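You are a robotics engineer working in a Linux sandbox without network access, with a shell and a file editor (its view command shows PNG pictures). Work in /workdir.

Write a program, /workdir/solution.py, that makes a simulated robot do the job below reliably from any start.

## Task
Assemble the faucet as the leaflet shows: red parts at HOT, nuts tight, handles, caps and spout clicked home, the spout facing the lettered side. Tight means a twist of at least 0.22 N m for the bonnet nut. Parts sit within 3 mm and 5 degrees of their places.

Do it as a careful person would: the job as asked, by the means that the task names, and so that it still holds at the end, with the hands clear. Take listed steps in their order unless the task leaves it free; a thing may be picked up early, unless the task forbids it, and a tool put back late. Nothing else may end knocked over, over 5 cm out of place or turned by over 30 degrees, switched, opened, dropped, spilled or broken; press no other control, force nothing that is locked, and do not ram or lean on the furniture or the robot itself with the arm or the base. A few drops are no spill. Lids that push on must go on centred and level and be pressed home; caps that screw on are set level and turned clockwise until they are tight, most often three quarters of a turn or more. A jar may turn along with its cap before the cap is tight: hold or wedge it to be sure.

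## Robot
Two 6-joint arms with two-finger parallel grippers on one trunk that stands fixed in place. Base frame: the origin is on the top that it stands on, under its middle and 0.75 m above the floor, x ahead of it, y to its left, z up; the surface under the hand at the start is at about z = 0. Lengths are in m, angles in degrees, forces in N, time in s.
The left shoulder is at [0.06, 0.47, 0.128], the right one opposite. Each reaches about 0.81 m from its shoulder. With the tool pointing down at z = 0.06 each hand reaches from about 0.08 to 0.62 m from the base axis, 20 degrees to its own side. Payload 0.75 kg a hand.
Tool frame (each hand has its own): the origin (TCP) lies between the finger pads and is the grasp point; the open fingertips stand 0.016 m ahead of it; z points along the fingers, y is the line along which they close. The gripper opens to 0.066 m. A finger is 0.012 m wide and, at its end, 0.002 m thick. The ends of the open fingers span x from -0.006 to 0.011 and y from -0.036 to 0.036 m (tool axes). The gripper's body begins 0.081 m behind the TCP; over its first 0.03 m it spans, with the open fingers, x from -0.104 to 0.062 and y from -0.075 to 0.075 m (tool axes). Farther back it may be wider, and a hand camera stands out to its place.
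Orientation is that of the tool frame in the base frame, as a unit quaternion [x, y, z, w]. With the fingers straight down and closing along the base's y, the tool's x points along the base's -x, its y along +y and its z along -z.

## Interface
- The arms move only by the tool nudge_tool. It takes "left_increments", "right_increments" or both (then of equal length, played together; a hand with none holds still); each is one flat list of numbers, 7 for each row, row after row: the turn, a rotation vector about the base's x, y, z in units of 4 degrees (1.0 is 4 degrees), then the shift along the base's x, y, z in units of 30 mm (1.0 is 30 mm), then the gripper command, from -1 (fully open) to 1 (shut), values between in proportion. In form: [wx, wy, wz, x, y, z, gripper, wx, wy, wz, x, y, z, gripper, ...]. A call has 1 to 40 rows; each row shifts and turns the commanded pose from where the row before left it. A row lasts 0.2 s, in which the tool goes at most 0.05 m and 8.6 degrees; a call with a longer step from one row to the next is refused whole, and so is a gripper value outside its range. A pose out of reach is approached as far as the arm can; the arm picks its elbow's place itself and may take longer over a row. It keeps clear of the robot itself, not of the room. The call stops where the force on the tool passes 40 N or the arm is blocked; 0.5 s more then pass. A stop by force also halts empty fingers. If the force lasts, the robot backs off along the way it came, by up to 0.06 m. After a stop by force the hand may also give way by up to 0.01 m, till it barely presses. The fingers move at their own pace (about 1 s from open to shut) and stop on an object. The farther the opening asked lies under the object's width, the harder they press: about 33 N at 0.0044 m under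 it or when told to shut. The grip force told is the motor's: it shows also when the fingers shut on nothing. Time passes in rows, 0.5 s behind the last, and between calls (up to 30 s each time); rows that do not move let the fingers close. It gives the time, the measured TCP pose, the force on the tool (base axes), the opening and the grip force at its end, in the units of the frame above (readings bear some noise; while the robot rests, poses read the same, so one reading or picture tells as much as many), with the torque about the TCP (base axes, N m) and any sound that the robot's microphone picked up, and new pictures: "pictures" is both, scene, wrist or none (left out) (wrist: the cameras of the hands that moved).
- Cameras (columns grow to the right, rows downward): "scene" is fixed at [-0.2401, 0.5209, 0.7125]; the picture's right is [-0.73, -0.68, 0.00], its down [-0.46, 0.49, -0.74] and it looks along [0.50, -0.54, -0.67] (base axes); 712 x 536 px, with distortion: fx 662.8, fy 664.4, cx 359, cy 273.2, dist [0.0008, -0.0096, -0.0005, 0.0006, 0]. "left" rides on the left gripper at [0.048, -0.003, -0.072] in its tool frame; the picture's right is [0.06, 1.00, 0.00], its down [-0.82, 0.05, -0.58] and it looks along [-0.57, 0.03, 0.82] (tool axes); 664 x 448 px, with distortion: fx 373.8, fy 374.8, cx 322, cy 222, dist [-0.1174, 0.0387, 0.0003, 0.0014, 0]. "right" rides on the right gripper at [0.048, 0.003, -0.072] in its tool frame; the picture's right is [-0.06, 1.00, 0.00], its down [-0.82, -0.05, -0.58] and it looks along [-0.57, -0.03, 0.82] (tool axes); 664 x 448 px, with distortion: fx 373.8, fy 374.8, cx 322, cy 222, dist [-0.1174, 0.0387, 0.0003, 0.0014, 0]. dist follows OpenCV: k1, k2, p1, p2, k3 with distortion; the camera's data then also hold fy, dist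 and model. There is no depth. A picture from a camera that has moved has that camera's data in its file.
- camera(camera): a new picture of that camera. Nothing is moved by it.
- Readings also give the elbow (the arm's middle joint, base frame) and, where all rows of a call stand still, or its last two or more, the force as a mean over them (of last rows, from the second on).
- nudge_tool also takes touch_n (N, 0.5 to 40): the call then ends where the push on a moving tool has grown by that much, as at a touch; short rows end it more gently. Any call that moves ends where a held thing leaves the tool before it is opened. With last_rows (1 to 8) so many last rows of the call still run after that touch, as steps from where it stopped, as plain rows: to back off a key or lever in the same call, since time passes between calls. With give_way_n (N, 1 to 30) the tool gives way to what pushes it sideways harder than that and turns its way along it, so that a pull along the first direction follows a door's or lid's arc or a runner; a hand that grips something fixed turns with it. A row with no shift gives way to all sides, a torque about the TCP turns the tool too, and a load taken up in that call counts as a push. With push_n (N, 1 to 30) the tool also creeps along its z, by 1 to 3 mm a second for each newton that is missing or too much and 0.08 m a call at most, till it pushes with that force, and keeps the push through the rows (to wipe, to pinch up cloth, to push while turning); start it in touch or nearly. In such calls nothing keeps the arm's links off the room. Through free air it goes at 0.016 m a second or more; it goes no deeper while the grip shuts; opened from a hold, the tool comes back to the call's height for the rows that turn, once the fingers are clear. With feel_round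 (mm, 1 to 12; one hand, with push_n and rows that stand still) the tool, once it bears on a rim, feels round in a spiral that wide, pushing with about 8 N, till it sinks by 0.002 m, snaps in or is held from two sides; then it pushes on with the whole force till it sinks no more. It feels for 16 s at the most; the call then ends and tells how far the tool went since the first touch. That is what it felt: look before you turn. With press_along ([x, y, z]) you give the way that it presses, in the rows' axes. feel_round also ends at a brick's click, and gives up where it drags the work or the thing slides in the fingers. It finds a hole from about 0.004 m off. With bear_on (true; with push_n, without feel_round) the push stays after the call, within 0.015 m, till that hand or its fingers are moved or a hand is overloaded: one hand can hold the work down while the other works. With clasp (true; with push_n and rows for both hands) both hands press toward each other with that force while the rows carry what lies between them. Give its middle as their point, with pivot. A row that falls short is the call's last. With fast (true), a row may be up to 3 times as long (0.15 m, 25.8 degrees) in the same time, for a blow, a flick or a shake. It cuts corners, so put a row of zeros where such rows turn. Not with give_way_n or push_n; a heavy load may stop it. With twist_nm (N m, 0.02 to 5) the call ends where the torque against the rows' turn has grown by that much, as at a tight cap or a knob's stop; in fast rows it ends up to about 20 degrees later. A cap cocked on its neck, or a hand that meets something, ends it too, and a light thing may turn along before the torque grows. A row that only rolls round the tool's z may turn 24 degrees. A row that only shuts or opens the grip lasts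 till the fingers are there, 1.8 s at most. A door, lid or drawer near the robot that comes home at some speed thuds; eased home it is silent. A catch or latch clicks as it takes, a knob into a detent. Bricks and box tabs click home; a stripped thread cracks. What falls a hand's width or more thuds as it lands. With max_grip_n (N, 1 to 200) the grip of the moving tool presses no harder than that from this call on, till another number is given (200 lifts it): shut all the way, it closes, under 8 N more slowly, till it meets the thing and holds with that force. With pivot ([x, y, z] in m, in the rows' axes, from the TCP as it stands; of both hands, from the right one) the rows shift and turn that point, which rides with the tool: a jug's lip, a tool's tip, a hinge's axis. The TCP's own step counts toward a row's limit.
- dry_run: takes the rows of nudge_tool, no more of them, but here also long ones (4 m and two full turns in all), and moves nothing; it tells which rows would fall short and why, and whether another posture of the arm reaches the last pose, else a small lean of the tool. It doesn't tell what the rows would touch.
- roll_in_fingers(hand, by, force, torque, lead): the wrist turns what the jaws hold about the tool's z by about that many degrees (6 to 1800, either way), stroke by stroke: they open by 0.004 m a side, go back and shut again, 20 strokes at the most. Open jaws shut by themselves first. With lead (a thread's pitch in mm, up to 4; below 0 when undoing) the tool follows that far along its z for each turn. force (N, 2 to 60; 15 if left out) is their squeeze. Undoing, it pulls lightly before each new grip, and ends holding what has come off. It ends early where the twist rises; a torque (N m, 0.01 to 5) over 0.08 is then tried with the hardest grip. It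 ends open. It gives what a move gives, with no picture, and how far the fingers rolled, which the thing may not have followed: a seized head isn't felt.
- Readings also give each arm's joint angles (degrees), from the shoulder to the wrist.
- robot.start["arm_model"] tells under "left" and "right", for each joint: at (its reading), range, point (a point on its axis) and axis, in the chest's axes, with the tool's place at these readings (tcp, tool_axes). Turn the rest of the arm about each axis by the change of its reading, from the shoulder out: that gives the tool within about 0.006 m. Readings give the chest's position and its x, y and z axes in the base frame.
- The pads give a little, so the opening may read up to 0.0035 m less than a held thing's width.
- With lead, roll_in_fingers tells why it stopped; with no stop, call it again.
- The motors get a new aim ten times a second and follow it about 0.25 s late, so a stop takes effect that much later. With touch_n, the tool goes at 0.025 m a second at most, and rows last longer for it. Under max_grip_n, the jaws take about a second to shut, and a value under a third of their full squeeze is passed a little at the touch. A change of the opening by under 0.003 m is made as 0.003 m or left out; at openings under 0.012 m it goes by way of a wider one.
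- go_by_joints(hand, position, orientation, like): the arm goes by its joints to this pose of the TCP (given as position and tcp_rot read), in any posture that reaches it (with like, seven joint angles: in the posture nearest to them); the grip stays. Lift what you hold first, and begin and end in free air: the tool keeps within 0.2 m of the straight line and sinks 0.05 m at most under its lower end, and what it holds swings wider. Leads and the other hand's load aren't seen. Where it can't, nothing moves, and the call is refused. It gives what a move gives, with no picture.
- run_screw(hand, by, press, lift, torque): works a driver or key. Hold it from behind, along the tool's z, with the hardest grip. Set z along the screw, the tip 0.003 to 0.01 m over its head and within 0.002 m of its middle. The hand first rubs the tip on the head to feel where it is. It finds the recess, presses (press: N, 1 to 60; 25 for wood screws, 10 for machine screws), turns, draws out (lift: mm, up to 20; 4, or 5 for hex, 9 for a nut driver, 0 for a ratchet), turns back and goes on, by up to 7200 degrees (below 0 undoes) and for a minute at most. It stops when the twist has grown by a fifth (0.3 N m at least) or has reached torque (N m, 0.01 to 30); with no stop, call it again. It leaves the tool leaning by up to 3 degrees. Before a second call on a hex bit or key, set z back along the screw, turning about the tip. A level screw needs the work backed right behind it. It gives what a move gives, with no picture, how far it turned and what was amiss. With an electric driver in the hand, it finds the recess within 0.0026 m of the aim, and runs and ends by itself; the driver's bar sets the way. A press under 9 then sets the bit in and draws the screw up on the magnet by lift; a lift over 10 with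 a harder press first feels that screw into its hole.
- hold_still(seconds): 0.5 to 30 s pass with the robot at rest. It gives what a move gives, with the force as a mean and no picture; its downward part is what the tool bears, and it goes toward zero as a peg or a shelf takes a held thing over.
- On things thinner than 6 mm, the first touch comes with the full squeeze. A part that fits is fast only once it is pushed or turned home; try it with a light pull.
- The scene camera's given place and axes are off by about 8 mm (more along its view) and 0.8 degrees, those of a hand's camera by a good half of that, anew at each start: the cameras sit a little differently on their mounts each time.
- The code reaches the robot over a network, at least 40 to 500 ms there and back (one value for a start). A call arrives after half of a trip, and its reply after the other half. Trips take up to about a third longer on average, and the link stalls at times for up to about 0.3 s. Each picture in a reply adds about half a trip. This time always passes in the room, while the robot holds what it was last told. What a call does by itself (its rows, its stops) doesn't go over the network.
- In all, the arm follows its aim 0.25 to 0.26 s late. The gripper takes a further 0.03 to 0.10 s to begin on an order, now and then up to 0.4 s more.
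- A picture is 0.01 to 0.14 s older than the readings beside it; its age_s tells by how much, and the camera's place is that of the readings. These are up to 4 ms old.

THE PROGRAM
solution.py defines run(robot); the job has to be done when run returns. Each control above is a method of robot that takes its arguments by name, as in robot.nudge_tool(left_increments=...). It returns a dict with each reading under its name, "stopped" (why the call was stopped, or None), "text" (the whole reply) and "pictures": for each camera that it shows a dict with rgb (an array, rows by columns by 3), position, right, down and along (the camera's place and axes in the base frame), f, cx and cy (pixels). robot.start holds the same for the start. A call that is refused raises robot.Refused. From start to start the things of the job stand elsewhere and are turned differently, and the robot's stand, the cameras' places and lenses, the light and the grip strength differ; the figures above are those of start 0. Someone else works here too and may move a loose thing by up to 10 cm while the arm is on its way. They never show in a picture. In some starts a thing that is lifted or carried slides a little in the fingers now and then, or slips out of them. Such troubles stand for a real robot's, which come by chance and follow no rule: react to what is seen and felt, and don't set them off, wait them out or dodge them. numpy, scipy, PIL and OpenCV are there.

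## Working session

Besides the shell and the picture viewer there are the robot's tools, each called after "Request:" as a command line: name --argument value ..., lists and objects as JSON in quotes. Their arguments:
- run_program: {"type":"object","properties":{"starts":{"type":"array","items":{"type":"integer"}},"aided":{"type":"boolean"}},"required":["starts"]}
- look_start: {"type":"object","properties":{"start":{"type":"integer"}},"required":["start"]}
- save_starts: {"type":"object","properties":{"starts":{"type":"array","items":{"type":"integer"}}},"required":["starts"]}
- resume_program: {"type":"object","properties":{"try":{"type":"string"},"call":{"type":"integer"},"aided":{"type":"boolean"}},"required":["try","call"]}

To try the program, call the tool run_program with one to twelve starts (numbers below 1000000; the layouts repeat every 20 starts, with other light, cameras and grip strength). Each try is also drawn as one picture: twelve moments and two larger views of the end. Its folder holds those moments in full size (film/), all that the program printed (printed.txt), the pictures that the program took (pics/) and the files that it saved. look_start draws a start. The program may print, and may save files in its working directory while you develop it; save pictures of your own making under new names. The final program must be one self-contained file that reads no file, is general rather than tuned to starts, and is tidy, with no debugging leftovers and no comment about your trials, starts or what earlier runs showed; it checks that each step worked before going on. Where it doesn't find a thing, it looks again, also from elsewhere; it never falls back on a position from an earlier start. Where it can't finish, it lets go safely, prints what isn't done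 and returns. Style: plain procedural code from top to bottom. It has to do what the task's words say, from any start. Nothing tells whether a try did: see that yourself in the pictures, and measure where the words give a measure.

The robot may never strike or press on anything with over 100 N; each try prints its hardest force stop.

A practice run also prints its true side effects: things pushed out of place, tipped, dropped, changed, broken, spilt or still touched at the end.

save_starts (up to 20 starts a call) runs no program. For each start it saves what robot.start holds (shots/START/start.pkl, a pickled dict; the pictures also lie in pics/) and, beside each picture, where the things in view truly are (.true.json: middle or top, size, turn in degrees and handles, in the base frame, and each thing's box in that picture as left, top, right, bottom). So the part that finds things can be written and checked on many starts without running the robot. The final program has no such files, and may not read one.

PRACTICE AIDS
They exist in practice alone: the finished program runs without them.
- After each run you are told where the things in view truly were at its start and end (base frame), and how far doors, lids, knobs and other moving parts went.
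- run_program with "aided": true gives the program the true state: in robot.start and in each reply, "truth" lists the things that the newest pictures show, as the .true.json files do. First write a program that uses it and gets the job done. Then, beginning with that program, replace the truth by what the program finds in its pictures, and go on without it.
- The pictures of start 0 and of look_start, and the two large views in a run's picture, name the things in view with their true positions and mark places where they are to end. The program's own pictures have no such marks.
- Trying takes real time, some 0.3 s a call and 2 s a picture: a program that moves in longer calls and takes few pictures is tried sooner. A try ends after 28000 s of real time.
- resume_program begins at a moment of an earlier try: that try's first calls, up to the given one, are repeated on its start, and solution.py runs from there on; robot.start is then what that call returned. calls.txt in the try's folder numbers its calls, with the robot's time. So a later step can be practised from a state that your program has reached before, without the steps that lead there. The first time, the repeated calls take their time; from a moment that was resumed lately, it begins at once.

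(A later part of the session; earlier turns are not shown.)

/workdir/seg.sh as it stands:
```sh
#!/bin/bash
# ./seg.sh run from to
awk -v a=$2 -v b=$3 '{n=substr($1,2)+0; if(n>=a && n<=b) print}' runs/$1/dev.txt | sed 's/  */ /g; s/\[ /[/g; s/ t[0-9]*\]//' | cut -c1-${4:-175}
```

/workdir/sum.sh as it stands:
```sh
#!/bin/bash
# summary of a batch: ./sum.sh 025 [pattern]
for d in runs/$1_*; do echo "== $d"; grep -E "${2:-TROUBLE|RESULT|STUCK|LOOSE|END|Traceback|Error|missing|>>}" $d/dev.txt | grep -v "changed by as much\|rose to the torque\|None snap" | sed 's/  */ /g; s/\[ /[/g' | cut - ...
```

```bash
cd /workdir && cat src/90_main.py; ./sum.sh 026 "RESULT|END" 260
```

```text
# ---------------------------------------------------------------- the job

STEPS = [("valve", "red", "hot"), ("valve", "blue", "cold"), ("nut", None, "hot"), ("nut", None, "cold"),
         ("sleeve", None, "middle"), ("bell", None, "hot"), ("bell", None, "cold"), ("handle", None, "hot"),
         ("handle", None, "cold"), ("cap", "red", "hot"), ("cap", "blue", "cold"), ("spout", None, "middle")]
NEAR = ((-0.11, 0.28, 0), (0.03, 0.28, 0), (0.16, 0.26, 0), (0.03, 0.13, -90), (0.03, 0.27, -90), (0.02, 0.41, -90))
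WIDE = ((-0.12, 0.05, 0), (0.1, 0.05, 0), (-0.12, 0.12, -90), (0.14, 0.12, -90), (0.17, 0.3, -60), (0.1, 0.46, 0), (0.1, 0.44, 60))


def survey(targets):
    """Pictures of the table from above; each target is x, y and yaw in the body's frame, mirrored for the right hand."""
    views = []
    for hand in HANDS:
        park(other_hand(hand))
        S.arm[hand].opening = OPEN
        views += [look_at(hand, apply(S.body, [x, y * SIDE[hand], 0]), yaw * SIDE[hand], 0.36) for x, y, yaw in targets]
    return [view for view in views if view is not None]


def first_look():
    """Calibrate, and find the boards, the leaflet and the parts."""
    calibrate()
    S.scenery = [solid(S.body @ pose([0, 0, 0.11]), [0.5, 0.6, 0.11]), solid(S.body @ pose([0.4, 0, 0.14]), [0.18, 0.4, 0.14])]
    views = survey(NEAR)
    for view in views:
        calibrate_body(place_camera(view))
    refine_calibration()
    views = [place_camera(view) for view in views]
    find_scenery(views)
    find_parts(views)
    say(calib_str()); say("missing", missing())  #dev


def search():
    """Look for the missing parts, first round the place where one was lost and then everywhere."""
    views = []
    if S.last_seen is not None:
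        target = S.last_seen * [1, 1, 0]
        hand = "left" if target[1] > 0 else "right"
        park(other_hand(hand))
        S.arm[hand].opening = OPEN
        views = [view for view in (look_at(hand, target, yaw * SIDE[hand], 0.36) for yaw in (0, -90)) if view is not None]
        S.last_seen = None
        if views:
            find_parts(views)
    for targets in (NEAR, WIDE):
        if missing():
            views += survey(targets)
            find_parts(views)
    say("after search missing", missing())  #dev


def loose(kind, colour):
    return [part for part in S.parts if (part.kind, part.colour, part.boss) == (kind, colour, None)]


def fetch(kind, colour, boss):
    """Get a part into a hand that can mount it, putting it down and taking it anew as often as that needs."""
    for _ in range(8):
        if not loose(kind, colour):
            search()
        moves = [(plan(part, boss), part) for part in loose(kind, colour)]
        moves = [(move, part) for move, part in moves if move is not None]
        if not moves:
            for part in loose(kind, colour):
                forget(part)
                S.phantoms.append(part)
            raise Trouble("no %s is found within reach" % kind)
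        move, part = min(moves, key=lambda pair: pair[0].cost)
        say("PLAN", name_of(part), boss, move.hand, round(move.cost, 1), "tilt", round(angle((part.pose @ move.grasp)[:3, 2], -UP)), "at", (part.pose[:3, 3] * 1e3).round(), "to", None if move.stop is None else (move.stop[:3, 3] * 1e3).round())  #dev
        if not approach(part, move):
            continue
        take(part, move)
        if move.stop is None:
            return move.hand
        if kind == "spout" and move.stop[2, 2] > 0.9:
            seat(move.hand, move.stop, 6)
        else:
            put_down(move.hand, move.stop)
    raise Trouble("the %s cannot be brought to hand" % kind)


def mount(kind, colour, boss):
    """Do one step of the leaflet, or what is left of it, and check it."""
    part = next((part for part in S.parts if (part.kind, part.boss) == (kind, boss)), None)
    if part is None:
        hand = fetch(kind, colour, boss)
        part = S.arm[hand].held
        seat(hand, shifted(seat_pose(kind, boss), 0.005 * (kind == "nut") * UP), CLICKS.get(kind, 6))
        part.boss = boss
    if kind == "nut":
        tighten(part)
    height, lean, turn = measure(part)
    if kind in ("handle", "cap") and not part.clicked and height < 0.007 and abs(turn) < 4:
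        press(part)
        height, lean, turn = measure(part)
    say("RESULT", name_of(part), boss, part.clicked, round(height * 1e3, 1), round(lean, 1), round(turn, 1))  #dev
    if not part.clicked and (height > 0.0025 or lean > 4.5 or kind in CLICKS):
        for _ in range(2 * (kind == "nut")):
            roll(part, max(height / MM, 3), -1)
        part.boss = None
        raise Trouble("the %s does not sit right" % name_of(part))
    part.done = True


def recover():
    """After trouble: bring the hands into free air, and set down what they still hold."""
    S.spoilt, S.attempt = S.spoilt + S.attempt, []
    for hand, arm in S.arm.items():
        part = arm.held
        if clearance(hand, arm.q, obstacles(hand)) < 0.01:
            relax(hand)
            draw_back(hand)
        if part is None:
            arm.opening = OPEN
            continue
        part.pose = tool_pose(hand) @ arm.grip
        if part.kind == "spout":
            stands = (seat_pose("spout", "middle"), shifted(S.holder, 0.009 * UP))
            seat(hand, best_turn(hand, [T @ pose([0, 0, 0], spin(UP, yaw)) for T in stands for yaw in range(0, 360, 15)]), 6)
        else:
            places = [pose(point) for point in spots(part, 6) + roomy_spots(part, 6)]
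            set_down(hand, best_turn(hand, places + lying(part), tippings(part.kind)), 0.03)
            forget(part)


def release():
    """Lower what a hand still holds until it touches, and let go."""
    for hand, arm in S.arm.items():
        while arm.held is not None:
            T = tool_pose(hand)
            if glide(hand, shifted(T, -0.03 * UP), 0.004, contact=True, touch_n=4)["stopped"] or T[2, 3] < 0.03:
                let_go(hand)


def attempt(action, *arguments):
    """Try an action; gives the trouble that it ran into, if any."""
    try:
        action(*arguments)
    except (Trouble, S.robot.Refused) as trouble:
        say("TROUBLE", trouble, where())  #dev
        return trouble
    return None


def insist(action, *arguments):
    """Try an action until it works, recovering in between; gives the last trouble if it never does."""
    S.spoilt = []
    trouble = attempt(action, *arguments)
    for _ in range(10):
        if trouble is not None:
            trouble = attempt(recover) or attempt(action, *arguments)
    return trouble


def clear_away():
    """Leave both hands empty, open and well away from the work."""
    for hand in HANDS:
        S.arm[hand].opening = OPEN if S.arm[hand].held is None else 0.0
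        park(hand)


def run(robot):
    begin(robot)
    trouble = insist(first_look)
    checkpoint("found")  #dev
    work(STEPS, trouble)


def work(left, trouble=None):
    while left and trouble is None:
        trouble = insist(mount, *left[0])
        if trouble is None:
            left = left[1:]
            checkpoint("step%d" % (len(STEPS) - len(left)))  #dev
    if left:
        if insist(recover) is not None:
            attempt(release)
        print("Stopped, because %s. Not done: %s." % (trouble, ", ".join("%s (%s)" % (kind, boss) for kind, _, boss in left)))
    insist(clear_away)
    say("END", len(left))  #dev
== runs/026_start22
[98 t228] RESULT red valve hot False 1.8 0.9 0.0
[192 t351] RESULT blue valve cold False 0.8 1.2 -0.0
[324 t650] RESULT nut hot False 0.2 0.6 -0.0
[460 t994] RESULT nut cold False 0.2 0.6 -0.0
[575 t1120] RESULT sleeve middle False -0.5 0.4 0.0
[627 t1196] RESULT bell hot False 0.8 0.4 0.0
[689 t1312] RESULT bell cold False 1.1 1.0 -0.0
[801 t1438] RESULT handle hot True 1.1 1.0 -0.1
[850 t1502] RESULT handle cold True 0.3 1.5 -0.5
[961 t1636] RESULT red cap hot True 0.7 0.2 -0.0
[1002 t1693] RESULT blue cap cold True -0.2 0.1 -0.0
[1052 t1766] RESULT spout middle True -0.7 0.8 0.6
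[1053 t1775] END 0
== runs/026_start24
[101 t223] RESULT red valve hot False 0.8 1.2 0.0
[208 t355] RESULT blue valve cold False 1.5 1.6 -0.0
[427 t875] RESULT nut hot False -0.2 0.6 -0.0
[582 t1259] RESULT nut cold False -0.4 0.6 -0.0
[657 t1342] RESULT sleeve middle False -0.3 0.6 0.0
[736 t1430] RESULT bell hot False 0.8 0.4 0.0
[846 t1579] RESULT bell cold False 0.8 0.7 0.0
[898 t1645] RESULT handle hot True 1.0 1.2 0.1
[958 t1723] RESULT handle cold True 0.8 0.8 1.3
[1523 t2776] END 3
== runs/026_start26
[104 t251] RESULT red valve hot False 1.0 1.1 0.0
[177 t363] RESULT blue valve cold False 0.8 1.4 0.0
[279 t648] RESULT nut hot False 0.1 0.1 0.0
[415 t1017] RESULT nut cold False -0.1 1.0 -0.0
[468 t1092] RESULT sleeve middle False -0.2 2.6 -0.0
[503 t1151] RESULT bell hot False 0.3 0.4 0.0
[558 t1253] RESULT bell cold False -0.6 0.7 -0.0
[636 t1376] RESULT handle hot True 0.3 0.6 0.4
[911 t1688] RESULT handle cold True 0.3 0.7 -1.5
[1079 t2033] RESULT red cap hot True -0.9 0.3 -0.0
[1246 t2366] RESULT blue cap cold True -0.9 0.3 -0.0
[1666 t2933] RESULT spout middle True 0.2 0.8 -2.2
[1667 t2938] END 0
== runs/026_start27
[113 t227] RESULT red valve hot False 0.8 1.6 0.0
[211 t344] RESULT blue valve cold False 1.1 1.8 -0.0
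[333 t618] RESULT nut hot False 0.4 0.8 0.0
[467 t918] RESULT nut cold False -0.5 0.3 0.0
[561 t1036] RESULT sleeve middle False -0.4 0.6 -0.0
[596 t1087] RESULT bell hot False 0.6 0.8 0.0
[658 t1182] RESULT bell cold False 0.2 0.3 -0.0
[731 t1287] RESULT handle hot True 0.9 1.6 1.2
[817 t1383] RESULT handle cold False 0.1 1.4 -3.6
[907 t1468] RESULT handle cold True 0.4 1.2 -0.5
[973 t1558] RESULT red cap hot True 0.1 0.9 -0.0
[1021 t1617] RESULT blue cap cold True -0.2 0.4 0.0
[1122 t1780] RESULT spout middle True 0.2 0.5 1.7
[1123 t1785] END 0
== runs/026_start28
[105 t215] RESULT red valve hot False 2.4 0.8 -0.0
[181 t313] RESULT blue valve cold False 2.0 0.9 0.0
[289 t637] RESULT nut hot False 0.3 0.8 -0.0
[462 t1056] RESULT nut cold False 0.4 0.8 -0.0
[741 t1496] END 8
== runs/026_start29
[103 t240] RESULT red valve hot False 0.7 1.3 0.0
[176 t345] RESULT blue valve cold False 0.2 1.4 0.0
[283 t648] RESULT nut hot False -0.3 0.4 0.0
[402 t950] RESULT nut cold False -0.3 0.7 0.0
[478 t1041] RESULT sleeve middle False 0.2 0.8 0.0
[538 t1126] RESULT bell hot False 0.7 0.3 0.0
[594 t1223] RESULT bell cold False 0.3 0.9 -0.0
[654 t1302] RESULT handle hot True -0.1 1.2 -0.3
[729 t1401] RESULT handle cold True 0.7 0.5 -1.3
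[800 t1492] RESULT red cap hot True 0.0 0.6 0.0
[974 t1928] RESULT blue cap cold True -0.3 0.2 -0.0
[1173 t2146] RESULT spout middle True 2.9 1.1 1.2
[1174 t2155] END 0
== runs/026_start30
[103 t240] RESULT red valve hot False 0.9 1.1 0.0
[206 t408] RESULT blue valve cold False 1.2 2.1 -0.0
[369 t901] RESULT nut hot False 0.2 0.3 0.0
[504 t1248] RESULT nut cold False -0.6 0.0 0.0
[572 t1337] RESULT sleeve middle False -0.4 0.6 -0.0
[668 t1496] RESULT bell hot False 0.2 0.9 -0.0
[863 t1792] RESULT bell cold False 0.5 0.3 0.0
[912 t1873] RESULT handle hot True 0.6 1.3 -1.2
[983 t1978] RESULT handle cold True 0.6 1.1 -0.6
[1522 t2936] END 3
== runs/026_start31
[153 t324] RESULT red valve hot False 1.1 1.7 -0.0
[227 t428] RESULT blue valve cold False 1.3 1.0 -0.0
[362 t749] RESULT nut hot False 0.3 0.9 -0.0
[509 t1085] RESULT nut cold False -0.4 0.2 0.0
[693 t1506] END 8
== runs/026_start34
[101 t224] RESULT red valve hot False 1.0 0.8 0.0
[173 t322] RESULT blue valve cold False 1.4 1.9 -0.0
[299 t690] RESULT nut hot False 0.9 0.5 -0.0
[435 t1011] RESULT nut cold False 0.3 0.8 -0.0
[488 t1079] RESULT sleeve middle False 0.6 0.7 -0.0
[572 t1178] RESULT bell hot False 1.6 0.7 0.0
[637 t1274] RESULT bell cold False 0.8 0.3 -0.0
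[725 t1444] RESULT handle hot True -0.9 1.8 -0.2
[791 t1570] RESULT handle cold True 0.8 0.6 -3.1
[1275 t2500] END 3
== runs/026_start35
[103 t222] RESULT red valve hot False 0.6 1.4 0.0
[204 t352] RESULT blue valve cold False 1.1 1.1 -0.0
[310 t642] RESULT nut hot False 0.2 0.7 0.0
[469 t994] RESULT nut cold False 0.4 0.7 0.0
[543 t1081] RESULT sleeve middle False 0.5 0.3 -0.0
[590 t1154] RESULT bell hot False 1.0 0.7 -0.0
[673 t1270] RESULT bell cold False 0.4 0.8 -0.0
[730 t1342] RESULT handle hot True 1.3 1.1 -0.4
[796 t1421] RESULT handle cold True 1.0 1.0 -0.5
[935 t1610] RESULT red cap hot True 0.3 0.4 0.0
[972 t1658] RESULT blue cap cold True -0.0 0.2 -0.0
[1450 t2446] END 1
== runs/026_start36
[100 t214] RESULT red valve hot False 0.4 2.1 -0.0
[178 t324] RESULT blue valve cold False 0.9 1.4 -0.0
[299 t764] RESULT nut hot False -0.1 0.6 -0.0
[439 t1086] RESULT nut cold False -0.7 0.5 -0.0
[529 t1186] RESULT sleeve middle False -0.1 0.3 -0.0
[653 t1359] RESULT bell hot False -0.6 0.4 0.0
[721 t1465] RESULT bell cold False 0.8 0.7 0.0
[769 t1528] RESULT handle hot True 0.8 1.7 -1.7
[959 t1726] RESULT handle cold True 0.1 0.7 1.9
[1065 t1848] RESULT red cap hot True -0.5 0.6 0.0
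[1100 t1894] RESULT blue cap cold True 0.1 0.7 -0.0
[1314 t2614] END 1
== runs/026_start38
[103 t216] RESULT red valve hot False 0.1 1.5 -0.0
[176 t308] RESULT blue valve cold False 0.9 1.8 -0.0
[277 t576] RESULT nut hot False -0.9 0.4 0.0
[799 t1600] RESULT nut cold False -1.4 0.7 -0.0
[853 t1660] RESULT sleeve middle False 0.0 1.5 -0.0
[890 t1712] RESULT bell hot False -0.5 0.3 -0.0
[959 t1815] RESULT bell cold False 0.5 1.1 -0.0
[1006 t1876] RESULT handle hot True 0.2 0.4 -2.5
[1074 t1950] RESULT handle cold True 0.5 1.3 -1.2
[1260 t2157] RESULT red cap hot True -0.8 0.4 0.0
[1393 t2308] RESULT blue cap cold True -0.3 0.3 -0.0
[1468 t2392] RESULT spout middle False 0.8 2.0 -0.1
[1554 t2488] RESULT spout middle True 0.6 0.6 0.9
[1555 t2494] END 0
```

```bash
cd /workdir && ./sum.sh 026 "TROUBLE|LOOSE" 130 | awk '{ if ($0 ~ /^==/) {n=0; print} else if (n++<14) print }'
```

```text
== runs/026_start22
[649 t1245] TROUBLE the bell is not where it was refit < approach < fetch < mount < attempt
[650 t1251] TROUBLE the right arm was stopped play < travel < look_at < <genexpr> < search < fetch
[813 t1460] held 0.69 LOOSE [1.81 -0.04 -0.96 0.19 5.32 -0.67] [22, 42, 41, 40] F[0.5 -0.7 -4.3] M[0.05 -0.04 -0.04] w19.6 g24.7 T
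== runs/026_start24
[234 t391] held 0.33 LOOSE [-8.03 0.03 1.38 -0.02 -23.03 -0.02] [-8, -14, -2, -8] F[-2.5 3.7 -1.7] M[-0.07 -0.06 0.01] w36.4 g30.7
[236 t399] held 0.74 LOOSE [-5.51 0.01 -8.56 -0.07 -44.53 -0.29] [-1, 31, 4, 30] F[0.7 -1.2 0.4] M[0.06 0.06 0.02] w36.4 g31.1 TRU
[236 t399] TROUBLE the left arm cannot place the nut as it holds it best_turn < hover < seat < mount < attempt
[263 t450] TROUBLE the fingers missed the nut take < fetch < mount < attempt
[293 t497] held 0.35 LOOSE [-6.36 0.01 -0.46 0.06 -30.97 0.17] [-6, -1, -3, 0] F[-3. 3.3 -0.9] M[-0.01 -0.04 0.01] w36.4 g32.0 TRU
[431 t884] TROUBLE the nut is not where it was refit < approach < fetch < mount < attempt
[439 t911] TROUBLE the nut is not where it was refit < approach < fetch < mount < attempt
[449 t941] TROUBLE the nut is not where it was refit < approach < fetch < mount < attempt
[485 t1021] held 0.56 LOOSE [-2.76 0.01 1.41 0.07 -7.05 0.29] [16, 18, 19, 19] F[0.7 0.9 0.8] M[-0.08 0.04 0.01] w36.7 g31.7 TRUTH
[594 t1276] held 0.74 LOOSE [-0.49 0.02 -1.79 0.23 -3.31 1.01] [23, 12, 13, 29] F[1.1 1.2 -3.5] M[0.07 -0.08 -0.02] w40.6 g32.1 TR
[773 t1493] held 0.46 LOOSE [1. -0.06 -1.58 -0.28 14.3 0.41] [-1, 9, 11, 10] F[0.4 0.1 -3.4] M[0.05 -0.03 -0.03] w47.6 g31.7 TRUTH
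[789 t1521] held 0.49 LOOSE [-0.78 -0.05 -0.53 0.29 -11.74 0.69] [11, 15, -4, 0] F[-2.6 -2.6 -1.8] M[0.09 -0.03 0.01] w47.6 g31.7 
[909 t1668] held 0.59 LOOSE [0.69 0.08 -1.4 0.36 -5.51 0.15] [27, 28, 25, 25] F[0.1 0.1 -3.5] M[0.02 -0.05 -0.01] w19.3 g32.0 TRUT
[968 t1738] TROUBLE the fingers do not get round the red cap take < fetch < mount < attempt
== runs/026_start26
[655 t1404] held 0.49 LOOSE [-1.81 0.02 4.17 -0.62 3.73 0.35] [14, 15, 11, 17] F[0.6 -0.2 -2.6] M[0.04 -0.04 0.01] w19.2 g33.0 TRU
[925 t1714] held 0.54 LOOSE [-0.56 0.02 0.82 0.04 9.26 -0.71] [6, 6, 7, 8] F[-0.6 -0.6 -2.4] M[0. -0.06 -0.03] w19.9 g33.5 TRUTH d
[925 t1714] TROUBLE the right arm cannot place the red cap as it holds it best_turn < put_down < fetch < mount < attempt
[1120 t2094] TROUBLE the blue cap is not on its place measure < mount < attempt
[1155 t2190] held 0.67 LOOSE [-0.7 -0.06 -1.07 -0.06 9.26 0.22] [11, 12, 11, 12] F[0.8 0.6 1.4] M[0.06 0.08 0. ] w19.6 g33.1 TRUTH
[1177 t2230] held 0.54 LOOSE [2.25 -0.1 -3.25 0. 25.91 -0.04] [3, 6, 7, 5] F[-0.9 0.6 -2.1] M[-0.02 -0.1 0.03] w19.6 g32.8 TRUTH d
[1179 t2238] held 0.6 LOOSE [-2.47 -0.03 3.8 0.03 -3.95 0.32] [6, 3, 11, 3] F[0.7 -1. 1. ] M[0.03 0.03 0.08] w19.6 g33.2 TRUTH d[-
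[1196 t2270] held 0.71 LOOSE [-3.96 0.03 12.46 0.06 12.84 -0.47] [8, 5, 7, 9] F[0. 0.9 -2. ] M[0.01 -0.08 0.03] w19.6 g33.4 TRUTH 
[1259 t2393] held 0.73 LOOSE [0.03 -0.36 -0.59 0.94 -0.28 0.54] [52, 54, 42, 4] F[-0.2 -0.4 -4.2] M[0.13 -0.03 0.02] w16.1 g32.5 T
[1453 t2670] TROUBLE the spout does not go onto its place seat < mount < attempt
[1621 t2867] held 0.6 LOOSE [0.18 -0.45 -4.35 0.01 0.48 -0.37] [16, 22, 19, 10] F[0.1 -1.1 -3.8] M[-0.03 -0.04 0.03] w16.1 g32.7 T
== runs/026_start27
[484 t944] held 0.73 LOOSE [0.33 0.06 -4.07 0.21 0.26 2.39] [3, 24, 22, 21] F[0.6 0.1 -3. ] M[0.02 -0.05 0. ] w40.8 g32.7 TRUTH d[
[484 t944] TROUBLE the right arm cannot place the sleeve as it holds it best_turn < hover < seat < mount < attempt
[610 t1110] TROUBLE the bell slipped out of the fingers check_grip < send < play < glide < take < fetch
[675 t1214] held 0.52 LOOSE [3.09 0.1 3.08 0.31 6.31 1.04] [1, 5, 19, 21] F[-0.5 0.1 -3.7] M[0.09 -0.07 -0.02] w19.3 g33.4 TRUTH d
[746 t1311] held 0.46 LOOSE [3.32 0.07 3.43 0.36 11.65 -0.96] [-2, 9, 7, 14] F[1.1 0. -3.5] M[0.02 -0.07 0. ] w19.3 g33.1 TRUTH d[
[817 t1383] TROUBLE the handle does not sit right mount < attempt
[1023 t1628] TROUBLE the right arm has no free way travel < approach < fetch < mount < attempt
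[1081 t1716] held 0.55 LOOSE [0.14 -0.17 3.62 -0.03 -0.6 0.57] [23, 14, 24, 5] F[-1.9 -0.7 -22.5] M[0.03 -0.07 0.07] w16.2 g33.2 T
[1083 t1722] held 0.63 LOOSE [6.37 -0.3 0.04 0.01 3.64 -0.22] [0, 28, 26, 8] F[1.5 1.4 -0.4] M[-0.11 -0.03 0.08] w16.2 g32.9 TRUTH
== runs/026_start28
[300 t654] TROUBLE the fingers missed the nut take < fetch < mount < attempt
[468 t1068] TROUBLE the right arm was stopped play < glide < take < fetch < mount < attempt
[579 t1174] held 0.3 LOOSE [-9.62 0.03 -3.65 0.39 -27.86 1.04] [-11, -4, -9, -10] F[-0.2 -0.1 1.4] M[-0.11 0.01 0.01] w36.6 g31.9 
[657 t1241] TROUBLE the sleeve does not sit right in the fingers see_held < hover < seat < mount < attempt
[669 t1262] TROUBLE no sleeve is found within reach fetch < mount < attempt
[679 t1294] TROUBLE the sleeve is not where it was refit < approach < fetch < mount < attempt
[687 t1322] TROUBLE the sleeve is not where it was refit < approach < fetch < mount < attempt
[696 t1344] TROUBLE the sleeve is not where it was refit < approach < fetch < mount < attempt
[705 t1377] TROUBLE the sleeve is not where it was refit < approach < fetch < mount < attempt
[713 t1407] TROUBLE the sleeve is not where it was refit < approach < fetch < mount < attempt
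[722 t1434] TROUBLE the sleeve is not where it was refit < approach < fetch < mount < attempt
[731 t1465] TROUBLE the sleeve is not where it was refit < approach < fetch < mount < attempt
[740 t1492] TROUBLE the sleeve is not where it was refit < approach < fetch < mount < attempt
== runs/026_start29
[668 t1328] held 0.64 LOOSE [-0.4 -0.11 2.87 -0.59 0.43 -0.37] [28, 33, 33, 35] F[0.2 -0.8 -2.6] M[0.02 -0.1 -0.04] w19.5 g29.0 TR
[831 t1591] TROUBLE the fingers do not get round the blue cap take < fetch < mount < attempt
[868 t1729] TROUBLE the cap cannot be brought to hand fetch < mount < attempt
[1023 t1998] held 0.46 LOOSE [6.8 -0.92 1.48 0.46 2.51 0.4 ] [21, 17, 17, 23] F[-2.3 -3.3 -4.5] M[0.08 -0.11 0.03] w16.4 g29.3 TRU
== runs/026_start30
[229 t452] held 0.45 LOOSE [-6.59 -0.11 0.14 0.43 -31.8 0.89] [-5, 6, 9, 9] F[-2.1 4.6 -2.3] M[-0.02 -0.03 -0.01] w36.4 g32.1 TRUT
[383 t923] TROUBLE the fingers do not get round the nut take < fetch < mount < attempt
[517 t1274] held 0.57 LOOSE [-2.57 0.09 3.18 -0.57 0.47 2.7 ] [22, 24, 13, -3] F[-0.2 0.4 0.8] M[-0.08 0.04 0.03] w41.0 g32.0 TRUT
[604 t1399] TROUBLE the bell does not go onto its place seat < mount < attempt
[802 t1693] TROUBLE the bell does not go onto its place seat < mount < attempt
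[992 t1993] TROUBLE the fingers do not get round the red cap take < fetch < mount < attempt
[1005 t2017] TROUBLE the fingers do not get round the red cap take < fetch < mount < attempt
[1020 t2039] TROUBLE the fingers do not get round the red cap take < fetch < mount < attempt
[1077 t2124] TROUBLE the red cap is not on its place measure < mount < attempt
[1117 t2212] TROUBLE the fingers do not get round the red cap take < fetch < mount < attempt
[1136 t2259] TROUBLE the fingers do not get round the red cap take < fetch < mount < attempt
[1153 t2300] TROUBLE the fingers do not get round the red cap take < fetch < mount < attempt
[1169 t2333] TROUBLE the fingers do not get round the red cap take < fetch < mount < attempt
[1185 t2376] TROUBLE the fingers do not get round the red cap take < fetch < mount < attempt
== runs/026_start31
[66 t184] TROUBLE the fingers missed the red valve take < fetch < mount < attempt
[88 t228] TROUBLE the red valve does not sit right in the fingers see_held < take < fetch < mount < attempt
[375 t772] TROUBLE the fingers missed the nut take < fetch < mount < attempt
[518 t1104] held 0.79 LOOSE [-2.39 -0.02 -3.12 -0.03 -10.65 -0.19] [24, 26, 23, 29] F[0. -0.6 -2.3] M[-0.03 -0.1 0.05] w40.8 g32.2
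[594 t1176] TROUBLE the sleeve does not sit right in the fingers see_held < hover < seat < mount < attempt
[608 t1217] TROUBLE the sleeve is not where it was refit < approach < fetch < mount < attempt
[618 t1260] TROUBLE the sleeve is not where it was refit < approach < fetch < mount < attempt
[627 t1296] TROUBLE the sleeve is not where it was refit < approach < fetch < mount < attempt
[637 t1340] TROUBLE the sleeve is not where it was refit < approach < fetch < mount < attempt
[648 t1376] TROUBLE the sleeve is not where it was refit < approach < fetch < mount < attempt
[657 t1404] TROUBLE the sleeve is not where it was refit < approach < fetch < mount < attempt
[666 t1430] TROUBLE the sleeve is not where it was refit < approach < fetch < mount < attempt
[675 t1455] TROUBLE the sleeve is not where it was refit < approach < fetch < mount < attempt
[683 t1473] TROUBLE the sleeve is not where it was refit < approach < fetch < mount < attempt
== runs/026_start34
[115 t243] held 0.62 LOOSE [-5.21 0.19 3.54 -0. -8.62 -0.08] [6, 9, 15, 14] F[0.8 -0.4 -1. ] M[-0.07 -0.08 -0.04] w12.5 g33.7 TRUT
[312 t711] TROUBLE the nut slipped out of the fingers check_grip < send < play < travel < put_down < fetch
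[605 t1234] held 0.46 LOOSE [0.23 0.07 -2.57 0.02 3.18 0.02] [7, 10, 12, -7] F[0.1 0.6 -2.6] M[0.05 -0.04 -0.04] w47.2 g32.3 TRUTH
[607 t1241] held 0.49 LOOSE [0.45 -0.07 -2.83 0.11 -1.15 0.12] [13, 15, 3, -1] F[1.9 3.9 0.1] M[-0.02 0.01 0. ] w47.2 g32.7 TRUTH 
[651 t1294] TROUBLE the handle slipped out of the fingers check_grip < send < play < travel < hover < seat
[667 t1336] TROUBLE the fingers missed the handle take < fetch < mount < attempt
[729 t1459] TROUBLE the handle is not where it was refit < approach < fetch < mount < attempt
[748 t1515] held 0.59 LOOSE [-4.46 0.08 2.98 0.02 -7.49 -1.5 ] [12, 24, 27, 25] F[0.6 0.2 -2.3] M[0.02 -0.1 0.02] w19.4 g33.1 TRUT
[751 t1529] held 0.68 LOOSE [0.55 -0.1 2.24 0.18 3.94 -1.62] [28, 38, 19, 35] F[-0.3 0. 1. ] M[-0.07 0.06 -0.01] w19.4 g32.8 TRUTH
[835 t1626] TROUBLE the red cap cannot be checked measure < mount < attempt
[839 t1633] TROUBLE the red cap cannot be checked measure < mount < attempt
[843 t1642] TROUBLE the red cap is not on its place measure < mount < attempt
[879 t1727] TROUBLE the red cap is not where it was refit < approach < fetch < mount < attempt
[938 t1843] TROUBLE no cap is found within reach fetch < mount < attempt
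== runs/026_start35
[323 t665] TROUBLE the nut slipped out of the fingers check_grip < send < play < glide < take < fetch
[565 t1122] held 0.58 LOOSE [2.16 -0.12 4.16 0.11 6.28 -0.6 ] [11, 20, 19, 23] F[-1.7 4.6 -2. ] M[-0.04 -0.09 -0.01] w47.4 g32.7 T
[683 t1286] held 0.47 LOOSE [-1.97 0.09 -0.83 0.11 1.89 -0.06] [-7, 15, 2, 6] F[0.3 -0.3 -3.3] M[0.03 -0.07 0. ] w19.5 g32.5 TRUTH
[804 t1437] TROUBLE the right arm was stopped play < glide < take < fetch < mount < attempt
[879 t1517] held 0.73 LOOSE [-7.88 -0.08 -7.03 0.33 -39.84 0.94] [1, 6, 6, 9] F[2.2 2.9 1. ] M[-0.08 0.03 0.06] w19.2 g33.5 TRUTH 
[879 t1517] TROUBLE the right arm cannot place the red cap as it holds it best_turn < hover < seat < mount < attempt
[986 t1681] TROUBLE the spout does not sit right in the fingers see_held < take < fetch < mount < attempt
[990 t1688] held 0.23 LOOSE [-70.92 -0.05 -35.38 -0.38 -36.96 -1.34] [-23, -18, -18, -24] F[-0.5 0.4 -1.7] M[-0.05 -0.04 0.04] w16
[992 t1693] TROUBLE the right arm has no free way travel < hover < seat < recover < attempt
[994 t1700] held 0.35 LOOSE [36.32 0.04 24.66 -2.05 24.46 3.07] [-14, -9, -10, 0] F[-1. 0.3 -0.2] M[-0.02 0.02 0.02] w16.0 g32.8 T
[1061 t1782] held 0.26 LOOSE [-1.13 -0.19 -3.44 -1.67 1.64 2.96] [-14, -10, -28, -18] F[1. -0.4 -0.8] M[0.01 0.05 0. ] w16.0 g33.1
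[1218 t1955] TROUBLE the spout does not go onto its place seat < recover < attempt
[1222 t1965] TROUBLE the spout does not sit right in the fingers see_held < hover < seat < recover < attempt
[1224 t1972] TROUBLE the spout does not sit right in the fingers see_held < hover < seat < recover < attempt
== runs/026_start36
[569 t1257] TROUBLE the bell does not go onto its place seat < mount < attempt
[693 t1431] held 0.61 LOOSE [1.78 -0.12 -0.41 -0. 5.75 -0.02] [19, 11, 19, 11] F[-2.9 -2. -1.4] M[0.03 0. 0. ] w47.7 g32.3 TRUTH d
[781 t1550] held 0.53 LOOSE [-3.84 0.02 4.02 -0.03 2.47 -1.13] [18, 18, 23, 8] F[0.5 -0.1 -2.7] M[-0.04 -0.1 -0.01] w19.3 g32.9 TR
[1037 t1816] held 0.98 LOOSE [-1.73 -0.03 -0. -0.03 -18.44 0.02] [5, 12, 13, 12] F[-1.5 -3.5 -1.4] M[0.1 -0.07 -0.02] w19.6 g32.8 
[1114 t1916] held 0.23 LOOSE [-78.53 -0.07 -33.46 -0.21 -37.08 0.49] [-24, -32, -19, -17] F[0.9 0.9 -4.4] M[0.13 -0.07 0.01] w16.1
[1114 t1916] TROUBLE the right arm cannot place the spout as it holds it best_turn < hover < seat < mount < attempt
[1116 t1921] TROUBLE the spout does not sit right in the fingers see_held < hover < seat < recover < attempt
[1120 t1931] held 0.23 LOOSE [-5.78 0.07 7.43 0.12 -1.19 0.37] [-22, -21, -25, -16] F[0.5 0.2 -1.2] M[-0.04 0.04 0.01] w16.1 g32.8
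[1171 t2005] TROUBLE the spout is not where it was refit < approach < fetch < mount < attempt
[1180 t2056] TROUBLE the spout is not where it was refit < approach < fetch < mount < attempt
[1213 t2174] TROUBLE no spout is found within reach fetch < mount < attempt
[1221 t2224] TROUBLE the spout is not where it was refit < approach < fetch < mount < attempt
[1225 t2235] TROUBLE no spout is found within reach fetch < mount < attempt
[1234 t2315] TROUBLE the spout is not where it was refit < approach < fetch < mount < attempt
== runs/026_start38
[312 t640] TROUBLE the nut slipped out of the fingers check_grip < send < play < travel < hover < seat
[339 t686] held 0.41 LOOSE [-4.29 0.01 4.66 0.08 -24.61 0.26] [4, -5, 5, 4] F[2.4 3. -1. ] M[0.11 -0.05 -0.04] w36.5 g29.8 TRUTH d
[357 t715] TROUBLE the nut does not go onto its place seat < mount < attempt
[478 t843] TROUBLE the nut does not go onto its place seat < mount < attempt
[500 t885] TROUBLE the nut is not where it was refit < approach < fetch < mount < attempt
[560 t1007] TROUBLE no nut is found within reach fetch < mount < attempt
[616 t1126] TROUBLE no nut is found within reach fetch < mount < attempt
[931 t1784] held 0.63 LOOSE [0.7 -0.01 0.1 0. 6.24 -0.02] [28, 4, 28, 28] F[-1.6 -1.8 -1.5] M[0.1 -0.04 -0.02] w47.5 g29.1 TRUTH d
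[1019 t1899] held 0.57 LOOSE [-1.45 0.05 0.33 -0.1 1.94 -0.51] [32, 19, 28, 33] F[1.3 0.6 -2.2] M[-0.02 -0.01 -0.06] w24.7 g29.9 T
[1156 t2033] held 0.95 LOOSE [-6.1 -0.1 5.74 -0.06 -15.72 0.47] [12, 13, 12, 12] F[-2.3 -3.3 -1.1] M[0.09 -0.01 0.01] w19.8 g29.9 
[1212 t2085] TROUBLE the red cap does not go onto its place seat < mount < attempt
[1270 t2176] held 0.9 LOOSE [-0.93 -0.15 5.15 -0.46 28.73 0.89] [11, 9, 11, 10] F[-0.4 -0.1 -3.6] M[0.08 -0.05 0.01] w19.8 g30.3 T
[1343 t2239] TROUBLE the blue cap does not go onto its place seat < mount < attempt
[1408 t2327] held 0.42 LOOSE [-2. 0.65 8.47 -0.24 -1.64 -0.57] [8, 16, 2, -9] F[0.7 0.6 -3.4] M[0.16 -0.09 -0.04] w16.3 g30.1 TRUT
```

```bash
cd /workdir && ./seg.sh 026_start24 220 236 230; echo; ./seg.sh 026_start24 959 975 230; echo; ./seg.sh 026_start28 290 302 230; ./seg.sh 026_start28 462 470 230; echo;  ./seg.sh 026_start30 220 230 230; ./seg.sh 026_start30 372 384 230;  ./seg.sh 026_start30 984 1006 230
```

```text
[220 shut [1.52 -0.48 -0.35 -0.28 -0.1 -0.3 ] F[0.2 0.2 0. ] M[0.05 0.04 0.01] w37.0 g31.9
[222 held 0.68 firm [-0.64 0.1 -0.18 -0.24 0.27 0.26] [35, 23, -3, 24] F[0.3 -0.6 -2.6] M[-0.04 -0.05 0. ] w37.0 g32.0 TRUTH d[3.2 -0.9 -0.5] tilt 0 vs 0
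[224 held 0.57 firm [-0.63 -0.05 -0.03 -0.07 0.24 0.08] [25, -4, 17, -9] F[0. -0.8 1.4] M[0.06 0.02 0.03] w37.0 g32.3 TRUTH d[1.4 0.5 0.1] tilt 1 vs 1
[224 body 0.72 115 marks 30 54 [0.1 0.06 -0.05 -0. -0.02 0.3 ]
[231 >> nudge_tool stopped in row 2 (left hand): the force on the tool changed by as much as was asked; the c None
[234 held 0.33 LOOSE [-8.03 0.03 1.38 -0.02 -23.03 -0.02] [-8, -14, -2, -8] F[-2.5 3.7 -1.7] M[-0.07 -0.06 0.01] w36.4 g30.7 TRUTH d[0.9 0.7 5. ] tilt 68 vs 23
[234 body 0.75 117 marks 36 55 [-0.07 -0.93 -0.01 -0. 0. -0.02]
[236 held 0.74 LOOSE [-5.51 0.01 -8.56 -0.07 -44.53 -0.29] [-1, 31, 4, 30] F[0.7 -1.2 0.4] M[0.06 0.06 0.02] w36.4 g31.1 TRUTH d[1.7 -0.8 0.2] tilt 48 vs 47
[236 body 0.61 126 marks 61 103 [-0.34 0.87 0.04 0.03 0.03 -0.15]
[236 TROUBLE the left arm cannot place the nut as it holds it best_turn < hover < seat < mount < attempt

[962 refit red cap 0.94 [0.52 0.53 -1.3 -0. -0. -0.01] tilt 0 TRUTH d[0.7 -1. 0.9] tilt 0
[968 at grasp [8.51 -2.71 3.26 -1.5 -1.85 1.75] F[-1. -0.4 -0.2] M[-0.04 0.04 -0.06] w40.3 g0.1
[968 TROUBLE the fingers do not get round the red cap take < fetch < mount < attempt
[970 PLAN red cap hot right 9.6 tilt 25 at [265. -381. 7.] to None
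[974 refit red cap 0.9 [-0.22 -0.88 0.67 0. 0. 0.25] tilt 0 TRUTH d[1. -0.2 0.1] tilt 0

[293 refit nut 0.77 [0.03 -0.12 -0.77 0.6 -0.89 4.08] tilt 1 TRUTH d[0.2 -0.4 -1.8] tilt 0
[298 at grasp [-0.96 0.51 -0.67 -0.07 -0.25 -0.13] F[-0.7 0. -0.1] M[-0.11 -0.02 0.01] w56.1 g0.0
[299 shut [-1.69 -0.39 -1.07 -0.04 -0.4 -0.31] F[1.5 -1.7 0.2] M[0.05 0.04 0.04] w0.0 g24.3
[300 TROUBLE the fingers missed the nut take < fetch < mount < attempt
[462 body 0.89 365 marks 201 209 [0.48 0.25 0.01 -0.03 -0.02 -0.17]
[462 measure nut 0.7 [-0.08 -0.67 0.45 -0.63 0.15 -0. ] [71, 75, 74, -33, -26, -41] TRUTH d[1.5 0.6 0. ] tilt 0 yaw -71.0
[462 RESULT nut cold False 0.4 0.8 -0.0
[462 CHECKPOINT step4 462
[462 PLAN sleeve middle right 4.0 tilt 3 at [239. -479. 6.] to None
[466 refit sleeve 0.58 [1.09 1.14 1.11 2.08 -5.76 0.92] tilt 19 TRUTH d[3.7 0. -0.9] tilt 16
[468 TROUBLE the right arm was stopped play < glide < take < fetch < mount < attempt
[470 PLAN sleeve middle right 4.5 tilt 9 at [240. -478. 7.] to None

[221 held 0.66 firm [0.16 -0.1 -0.08 0.12 0.24 -0.21] [31, 19, 20, 20] F[0.1 0.3 0.8] M[0.03 0.06 0. ] w36.8 g31.3 TRUTH d[-0.7 0.7 0.7] tilt 2 vs 1
[221 body 0.63 115 marks 35 50 [0.32 -1.02 -0.03 -0.02 0.01 -0.14]
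[226 >> nudge_tool stopped in row 9 (left hand): the force on the tool changed by as much as was asked; the c None
[229 held 0.45 LOOSE [-6.59 -0.11 0.14 0.43 -31.8 0.89] [-5, 6, 9, 9] F[-2.1 4.6 -2.3] M[-0.02 -0.03 -0.01] w36.4 g32.1 TRUTH d[0.6 0.2 0.7] tilt 31 vs 32
[229 body 0.77 111 marks 31 41 [-0.14 0.26 -0.04 -0.03 0.01 -0.01]
[373 refit nut 0.8 [-0.33 0. -0.35 0. 0. 1.61] tilt 0 TRUTH d[-0.1 -0.8 -0.7] tilt 0
[383 at grasp [-3.8 -3.31 2.17 -1.42 0.31 0.93] F[-1.4 0.4 0.1] M[0.06 0. -0.02] w57.8 g0.0
[383 TROUBLE the fingers do not get round the nut take < fetch < mount < attempt
[987 refit red cap 0.89 [0.23 1.11 -0.45 0. -0. 1.75] tilt 0 TRUTH d[-2.2 1.1 -0.3] tilt 0
[992 at grasp [4.88 -0.94 1.3 -0.79 -1.37 1.63] F[-0.5 0.7 -1.2] M[-0.06 0.04 -0.06] w40.6 g0.0
[992 TROUBLE the fingers do not get round the red cap take < fetch < mount < attempt
[994 PLAN red cap hot right 10.0 tilt 25 at [276. -377. 8.] to None
[998 refit red cap 0.9 [-0.07 -0.94 0.19 0. 0. -1.31] tilt 0 TRUTH d[-2.1 0.9 -0.6] tilt 0
[1005 at grasp [4.62 5.5 1.77 1.88 -0.41 -2.37] F[-0.6 -1.4 -0.7] M[-0.01 0.05 0.05] w40.6 g0.0
[1005 TROUBLE the fingers do not get round the red cap take < fetch < mount < attempt
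```

```bash
cd /workdir && cat devrun.py | head -170
```

```text
"""dev harness: logging wrapper + checkpoints"""
import sys,os,pickle,time,copy,traceback
sys.path.insert(0,'/workdir')
import numpy as np
import prog as P
from prog import *
np.set_printoptions(precision=2,suppress=True,linewidth=170)
class Logged:
    def __init__(s,robot):
        s.robot=robot; s.start=robot.start; s.Refused=robot.Refused; s.n=0; s.truth=robot.start.get('truth'); s.tag=''
        os.makedirs('rec',exist_ok=True); s.f=open('log.pkl','wb'); s.txt=open('dev.txt','w'); s.last=robot.start; s.all={}
        s.rec('start',{},robot.start)
    def say(s,*a):
        print(f'[{s.n} t{s.last.get("t",0):.0f}]',*a,file=s.txt,flush=True)
    def rec(s,name,kw,r):
        d={k:v for k,v in r.items() if k!='pictures'}; d.update(call=name,kw=kw,n=s.n,tag=s.tag)
        if 't' in r: s.last=r
        if r.get('truth'): s.truth=r['truth']
        if r.get('pictures'):
            extra={}
            if hasattr(S,'arm'): extra=dict(errors={h:a.error.copy() for h,a in S.arm.items()},body=getattr(S,'body',None))
            base=d if 't' in r else dict({k:v for k,v in s.last.items() if k!='pictures'},**d)
            pickle.dump(dict(base,pictures=r['pictures'],**extra),open(f'rec/{s.n:04d}.pkl','wb'))
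        pickle.dump(d,s.f); s.f.flush()
        if name!='start' and (r.get('stopped') or r.get('heard')):
            s.say('   >>',name,str(r.get('stopped'))[:90],r.get('heard'))
    def __getattr__(s,name):
        f=getattr(s.robot,name)
        def call(**kw):
            r=f(**kw); s.n+=1; s.rec(name,kw,r); return r
        return call
def checkpoint(name):
    r=S.robot; d={k:v for k,v in vars(S).items() if k not in('robot','reply')}
    if 'calibration' in d: d['calibration']=[]
    pickle.dump(dict(state=d,n=r.n,t=r.last['t'],truth=r.truth),open(f'ck_{name}.pkl','wb')); r.say('CHECKPOINT',name,r.n)
def restore(robot,run,name):
    c=pickle.load(open(f'/workdir/runs/{run}/ck_{name}.pkl','rb')); vars(S).update(c['state']); S.robot=Logged(robot); S.robot.n=c['n']
    S.robot.truth=S.robot.truth or c['truth']
    S.robot.say('restored',run,name,c['t'],robot.start.get('t'))
    take_readings(robot.start)
    return S.robot
def things(name,r=None):
    return [t for t in (r or S.robot.truth) if t['name']==name]
def calib_str():
    return ' | '.join(f"{h[0]} {np.degrees(a.error[:6]).round(1)} {(a.error[6:9]*1e3).round(1)} {np.degrees(a.error[9:]).round(1)}" for h,a in S.arm.items())+f" body {(S.body[:2,3]*1e3).round(1)} {heading(S.body[:3,0]):.2f}"
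def err(hand,T):
    d=difference(T,tool_pose(hand)); return np.r_[d[:3]*1e3,np.degrees(d[3:])].round(2)
def readlog(run):
    out=[]
    with open(f'/workdir/runs/{run}/log.pkl','rb') as f:
        while True:
            try: out.append(pickle.load(f))
            except EOFError: return out
KIND={'hot valve':('valve','red'),'cold valve':('valve','blue'),'bonnet nut':('nut',None),'bell cover':('bell',None),'spout sleeve':('sleeve',None),'cross handle':('handle',None),'hot index cap':('cap','red'),'cold index cap':('cap','blue'),'gooseneck spout':('spout',None)}
def gauge(truth):
    """transform taking true base coords to calibrated coords, from the body"""
    b=things('faucet body',truth)[0]; return S.body@inverse(pose([*b['centre'][:2],0],spin(UP,b['yaw']+90)))
def truth_parts(truth,G=np.eye(4)):
    out=[]
    for t in truth:
        if t['name'] in KIND and 'size' in t:
            k,c=KIND[t['name']]; c0=np.array(t['centre'])
            if k=='spout':
                R=spin(UP,t['yaw']-90); T=pose(c0-R@[0.0465,0,0.095],R)
            else:
                R=spin(UP,t['yaw'])@spin([0,1,0],t['tilt']); T=pose(c0-R[:,2]*t['size'][2]/2,R)
            p=new_part(k,G@T,c); p.truth=t; p.centre=apply(G,c0); out.append(p)
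    return out
def truth_leaflet(truth):
    L=things('faucet leaflet',truth)
    if not L: return [solid(S.body@pose([0.38,0,0.1]),[0.2,0.33,0.17])]
    L=L[0]; F=pose([*L['centre'][:2],0],spin(UP,L['yaw']+90))@pose([-0.0965,0,0],spin([0,1,0],17))
    return [solid(F@pose([0.05,0,0.14]),[0.05,0.21,0.14])]
def ft(hand):
    r=S.reply; return f"F{np.round(r[hand+'_contact_force'],1)} M{np.round(r[hand+'_ft_torque'],2)} w{r[hand+'_grip_width']*1e3:.1f} g{r[hand+'_grip_force']}"
def dpose(A,B):
    d=difference(A,B); return np.r_[d[:3]*1e3,np.degrees(d[3:])].round(2)
def find(kind,colour=None,k=0): return [p for p in S.parts if p.kind==kind and p.colour==colour][k]
def snap(name,v,pts=(),gamma=.8): cv2.imwrite(name+'.png',show(v,pts,gamma=gamma))
def show(v,pts=(),gamma=1):
    im=(255*cv2.cvtColor(v.lab,cv2.COLOR_Lab2BGR).clip(0,1)**gamma).astype(np.uint8)
    for k,Q in enumerate(pts):
        for u,w in Q:
            if abs(u)<3000 and abs(w)<3000: cv2.circle(im,(int(round(u)),int(round(w))),1,((0,255,0),(255,0,255),(255,255,0))[k%3],-1)
    return im[::-1,::-1].copy()
def outline(v,kind,colour,T): return project(v,apply(T,part_edges(kind,colour,apply(inverse(T),v.camera[:3,3]))[:,:3]))
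def held_outline(v,hand):
    a=S.arm[hand]; return outline(v,a.held.kind,a.held.colour,v.tool@a.grip)
def body_outline(v): return project(v,apply(S.body,body_edges(apply(inverse(S.body),v.camera[:3,3]))[:,:3]))
def say(*a): S.robot.say(*a)
def shot(name,v,pts=()):
    os.makedirs('shots',exist_ok=True); cv2.imwrite(f'shots/{S.robot.n:04d}_{len(os.listdir("shots")):03d}_{name}.jpg',show(v,pts,gamma=.8))
def true_of(part,near):
    T=S.robot.truth
    if not T or not things('faucet body',T): return None
    c=[q for q in truth_parts(T,gauge(T)) if (q.kind,q.colour)==(part.kind,part.colour)]
    return min(c,key=lambda q:np.linalg.norm(q.centre-near)) if c else None
def centre_of(kind,T): return apply(T,[0.0465,0,0.095]) if kind=='spout' else apply(T,STACKS[kind][-1][2]/2*MM*UP)
def held_truth(hand,G):
    p=S.arm[hand].held; T=tool_pose(hand)@G; c=centre_of(p.kind,T); q=true_of(p,c)
    return '' if q is None else f"TRUTH d{((q.centre-c)*1e3).round(1)} tilt {q.truth['tilt']} vs {angle(T[:3,2],UP):.0f}"
def seat_truth(p):
    c=centre_of(p.kind,seat_pose(p.kind,p.boss)); q=true_of(p,c)
    return '' if q is None else f"TRUTH d{((q.centre-c)*1e3).round(1)} tilt {q.truth['tilt']} yaw {q.truth['yaw']-things('faucet body')[0]['yaw']}"
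def pose_truth(p):
    c=centre_of(p.kind,p.pose); q=true_of(p,c)
    return '' if q is None else f"TRUTH d{((q.centre-c)*1e3).round(1)} tilt {q.truth['tilt']}"
def where():
    tb=sys.exc_info()[2]; loc=[]
    for fr,_ in traceback.walk_tb(tb): loc.append((fr.f_code.co_name,{k:v for k,v in fr.f_locals.items() if isinstance(v,(str,float,int,np.ndarray)) or k in('part','move')}))
    d={k:v for k,v in vars(S).items() if k not in('robot','reply')}; d['calibration']=[]
    pickle.dump(dict(state=d,n=S.robot.n,t=S.robot.last['t'],truth=S.robot.truth,frames=loc),open(f'ck_tr{S.robot.n}.pkl','wb'))
    return ' < '.join(f.name for f in traceback.extract_tb(sys.exc_info()[2])[::-1][:6])
for _n in 'where pose_truth say shot err ft dpose outline held_outline body_outline checkpoint calib_str held_truth seat_truth'.split(): setattr(P,_n,globals()[_n])
def guarded(f,*a):
    try: f(*a)
    except Exception: say(traceback.format_exc())
```

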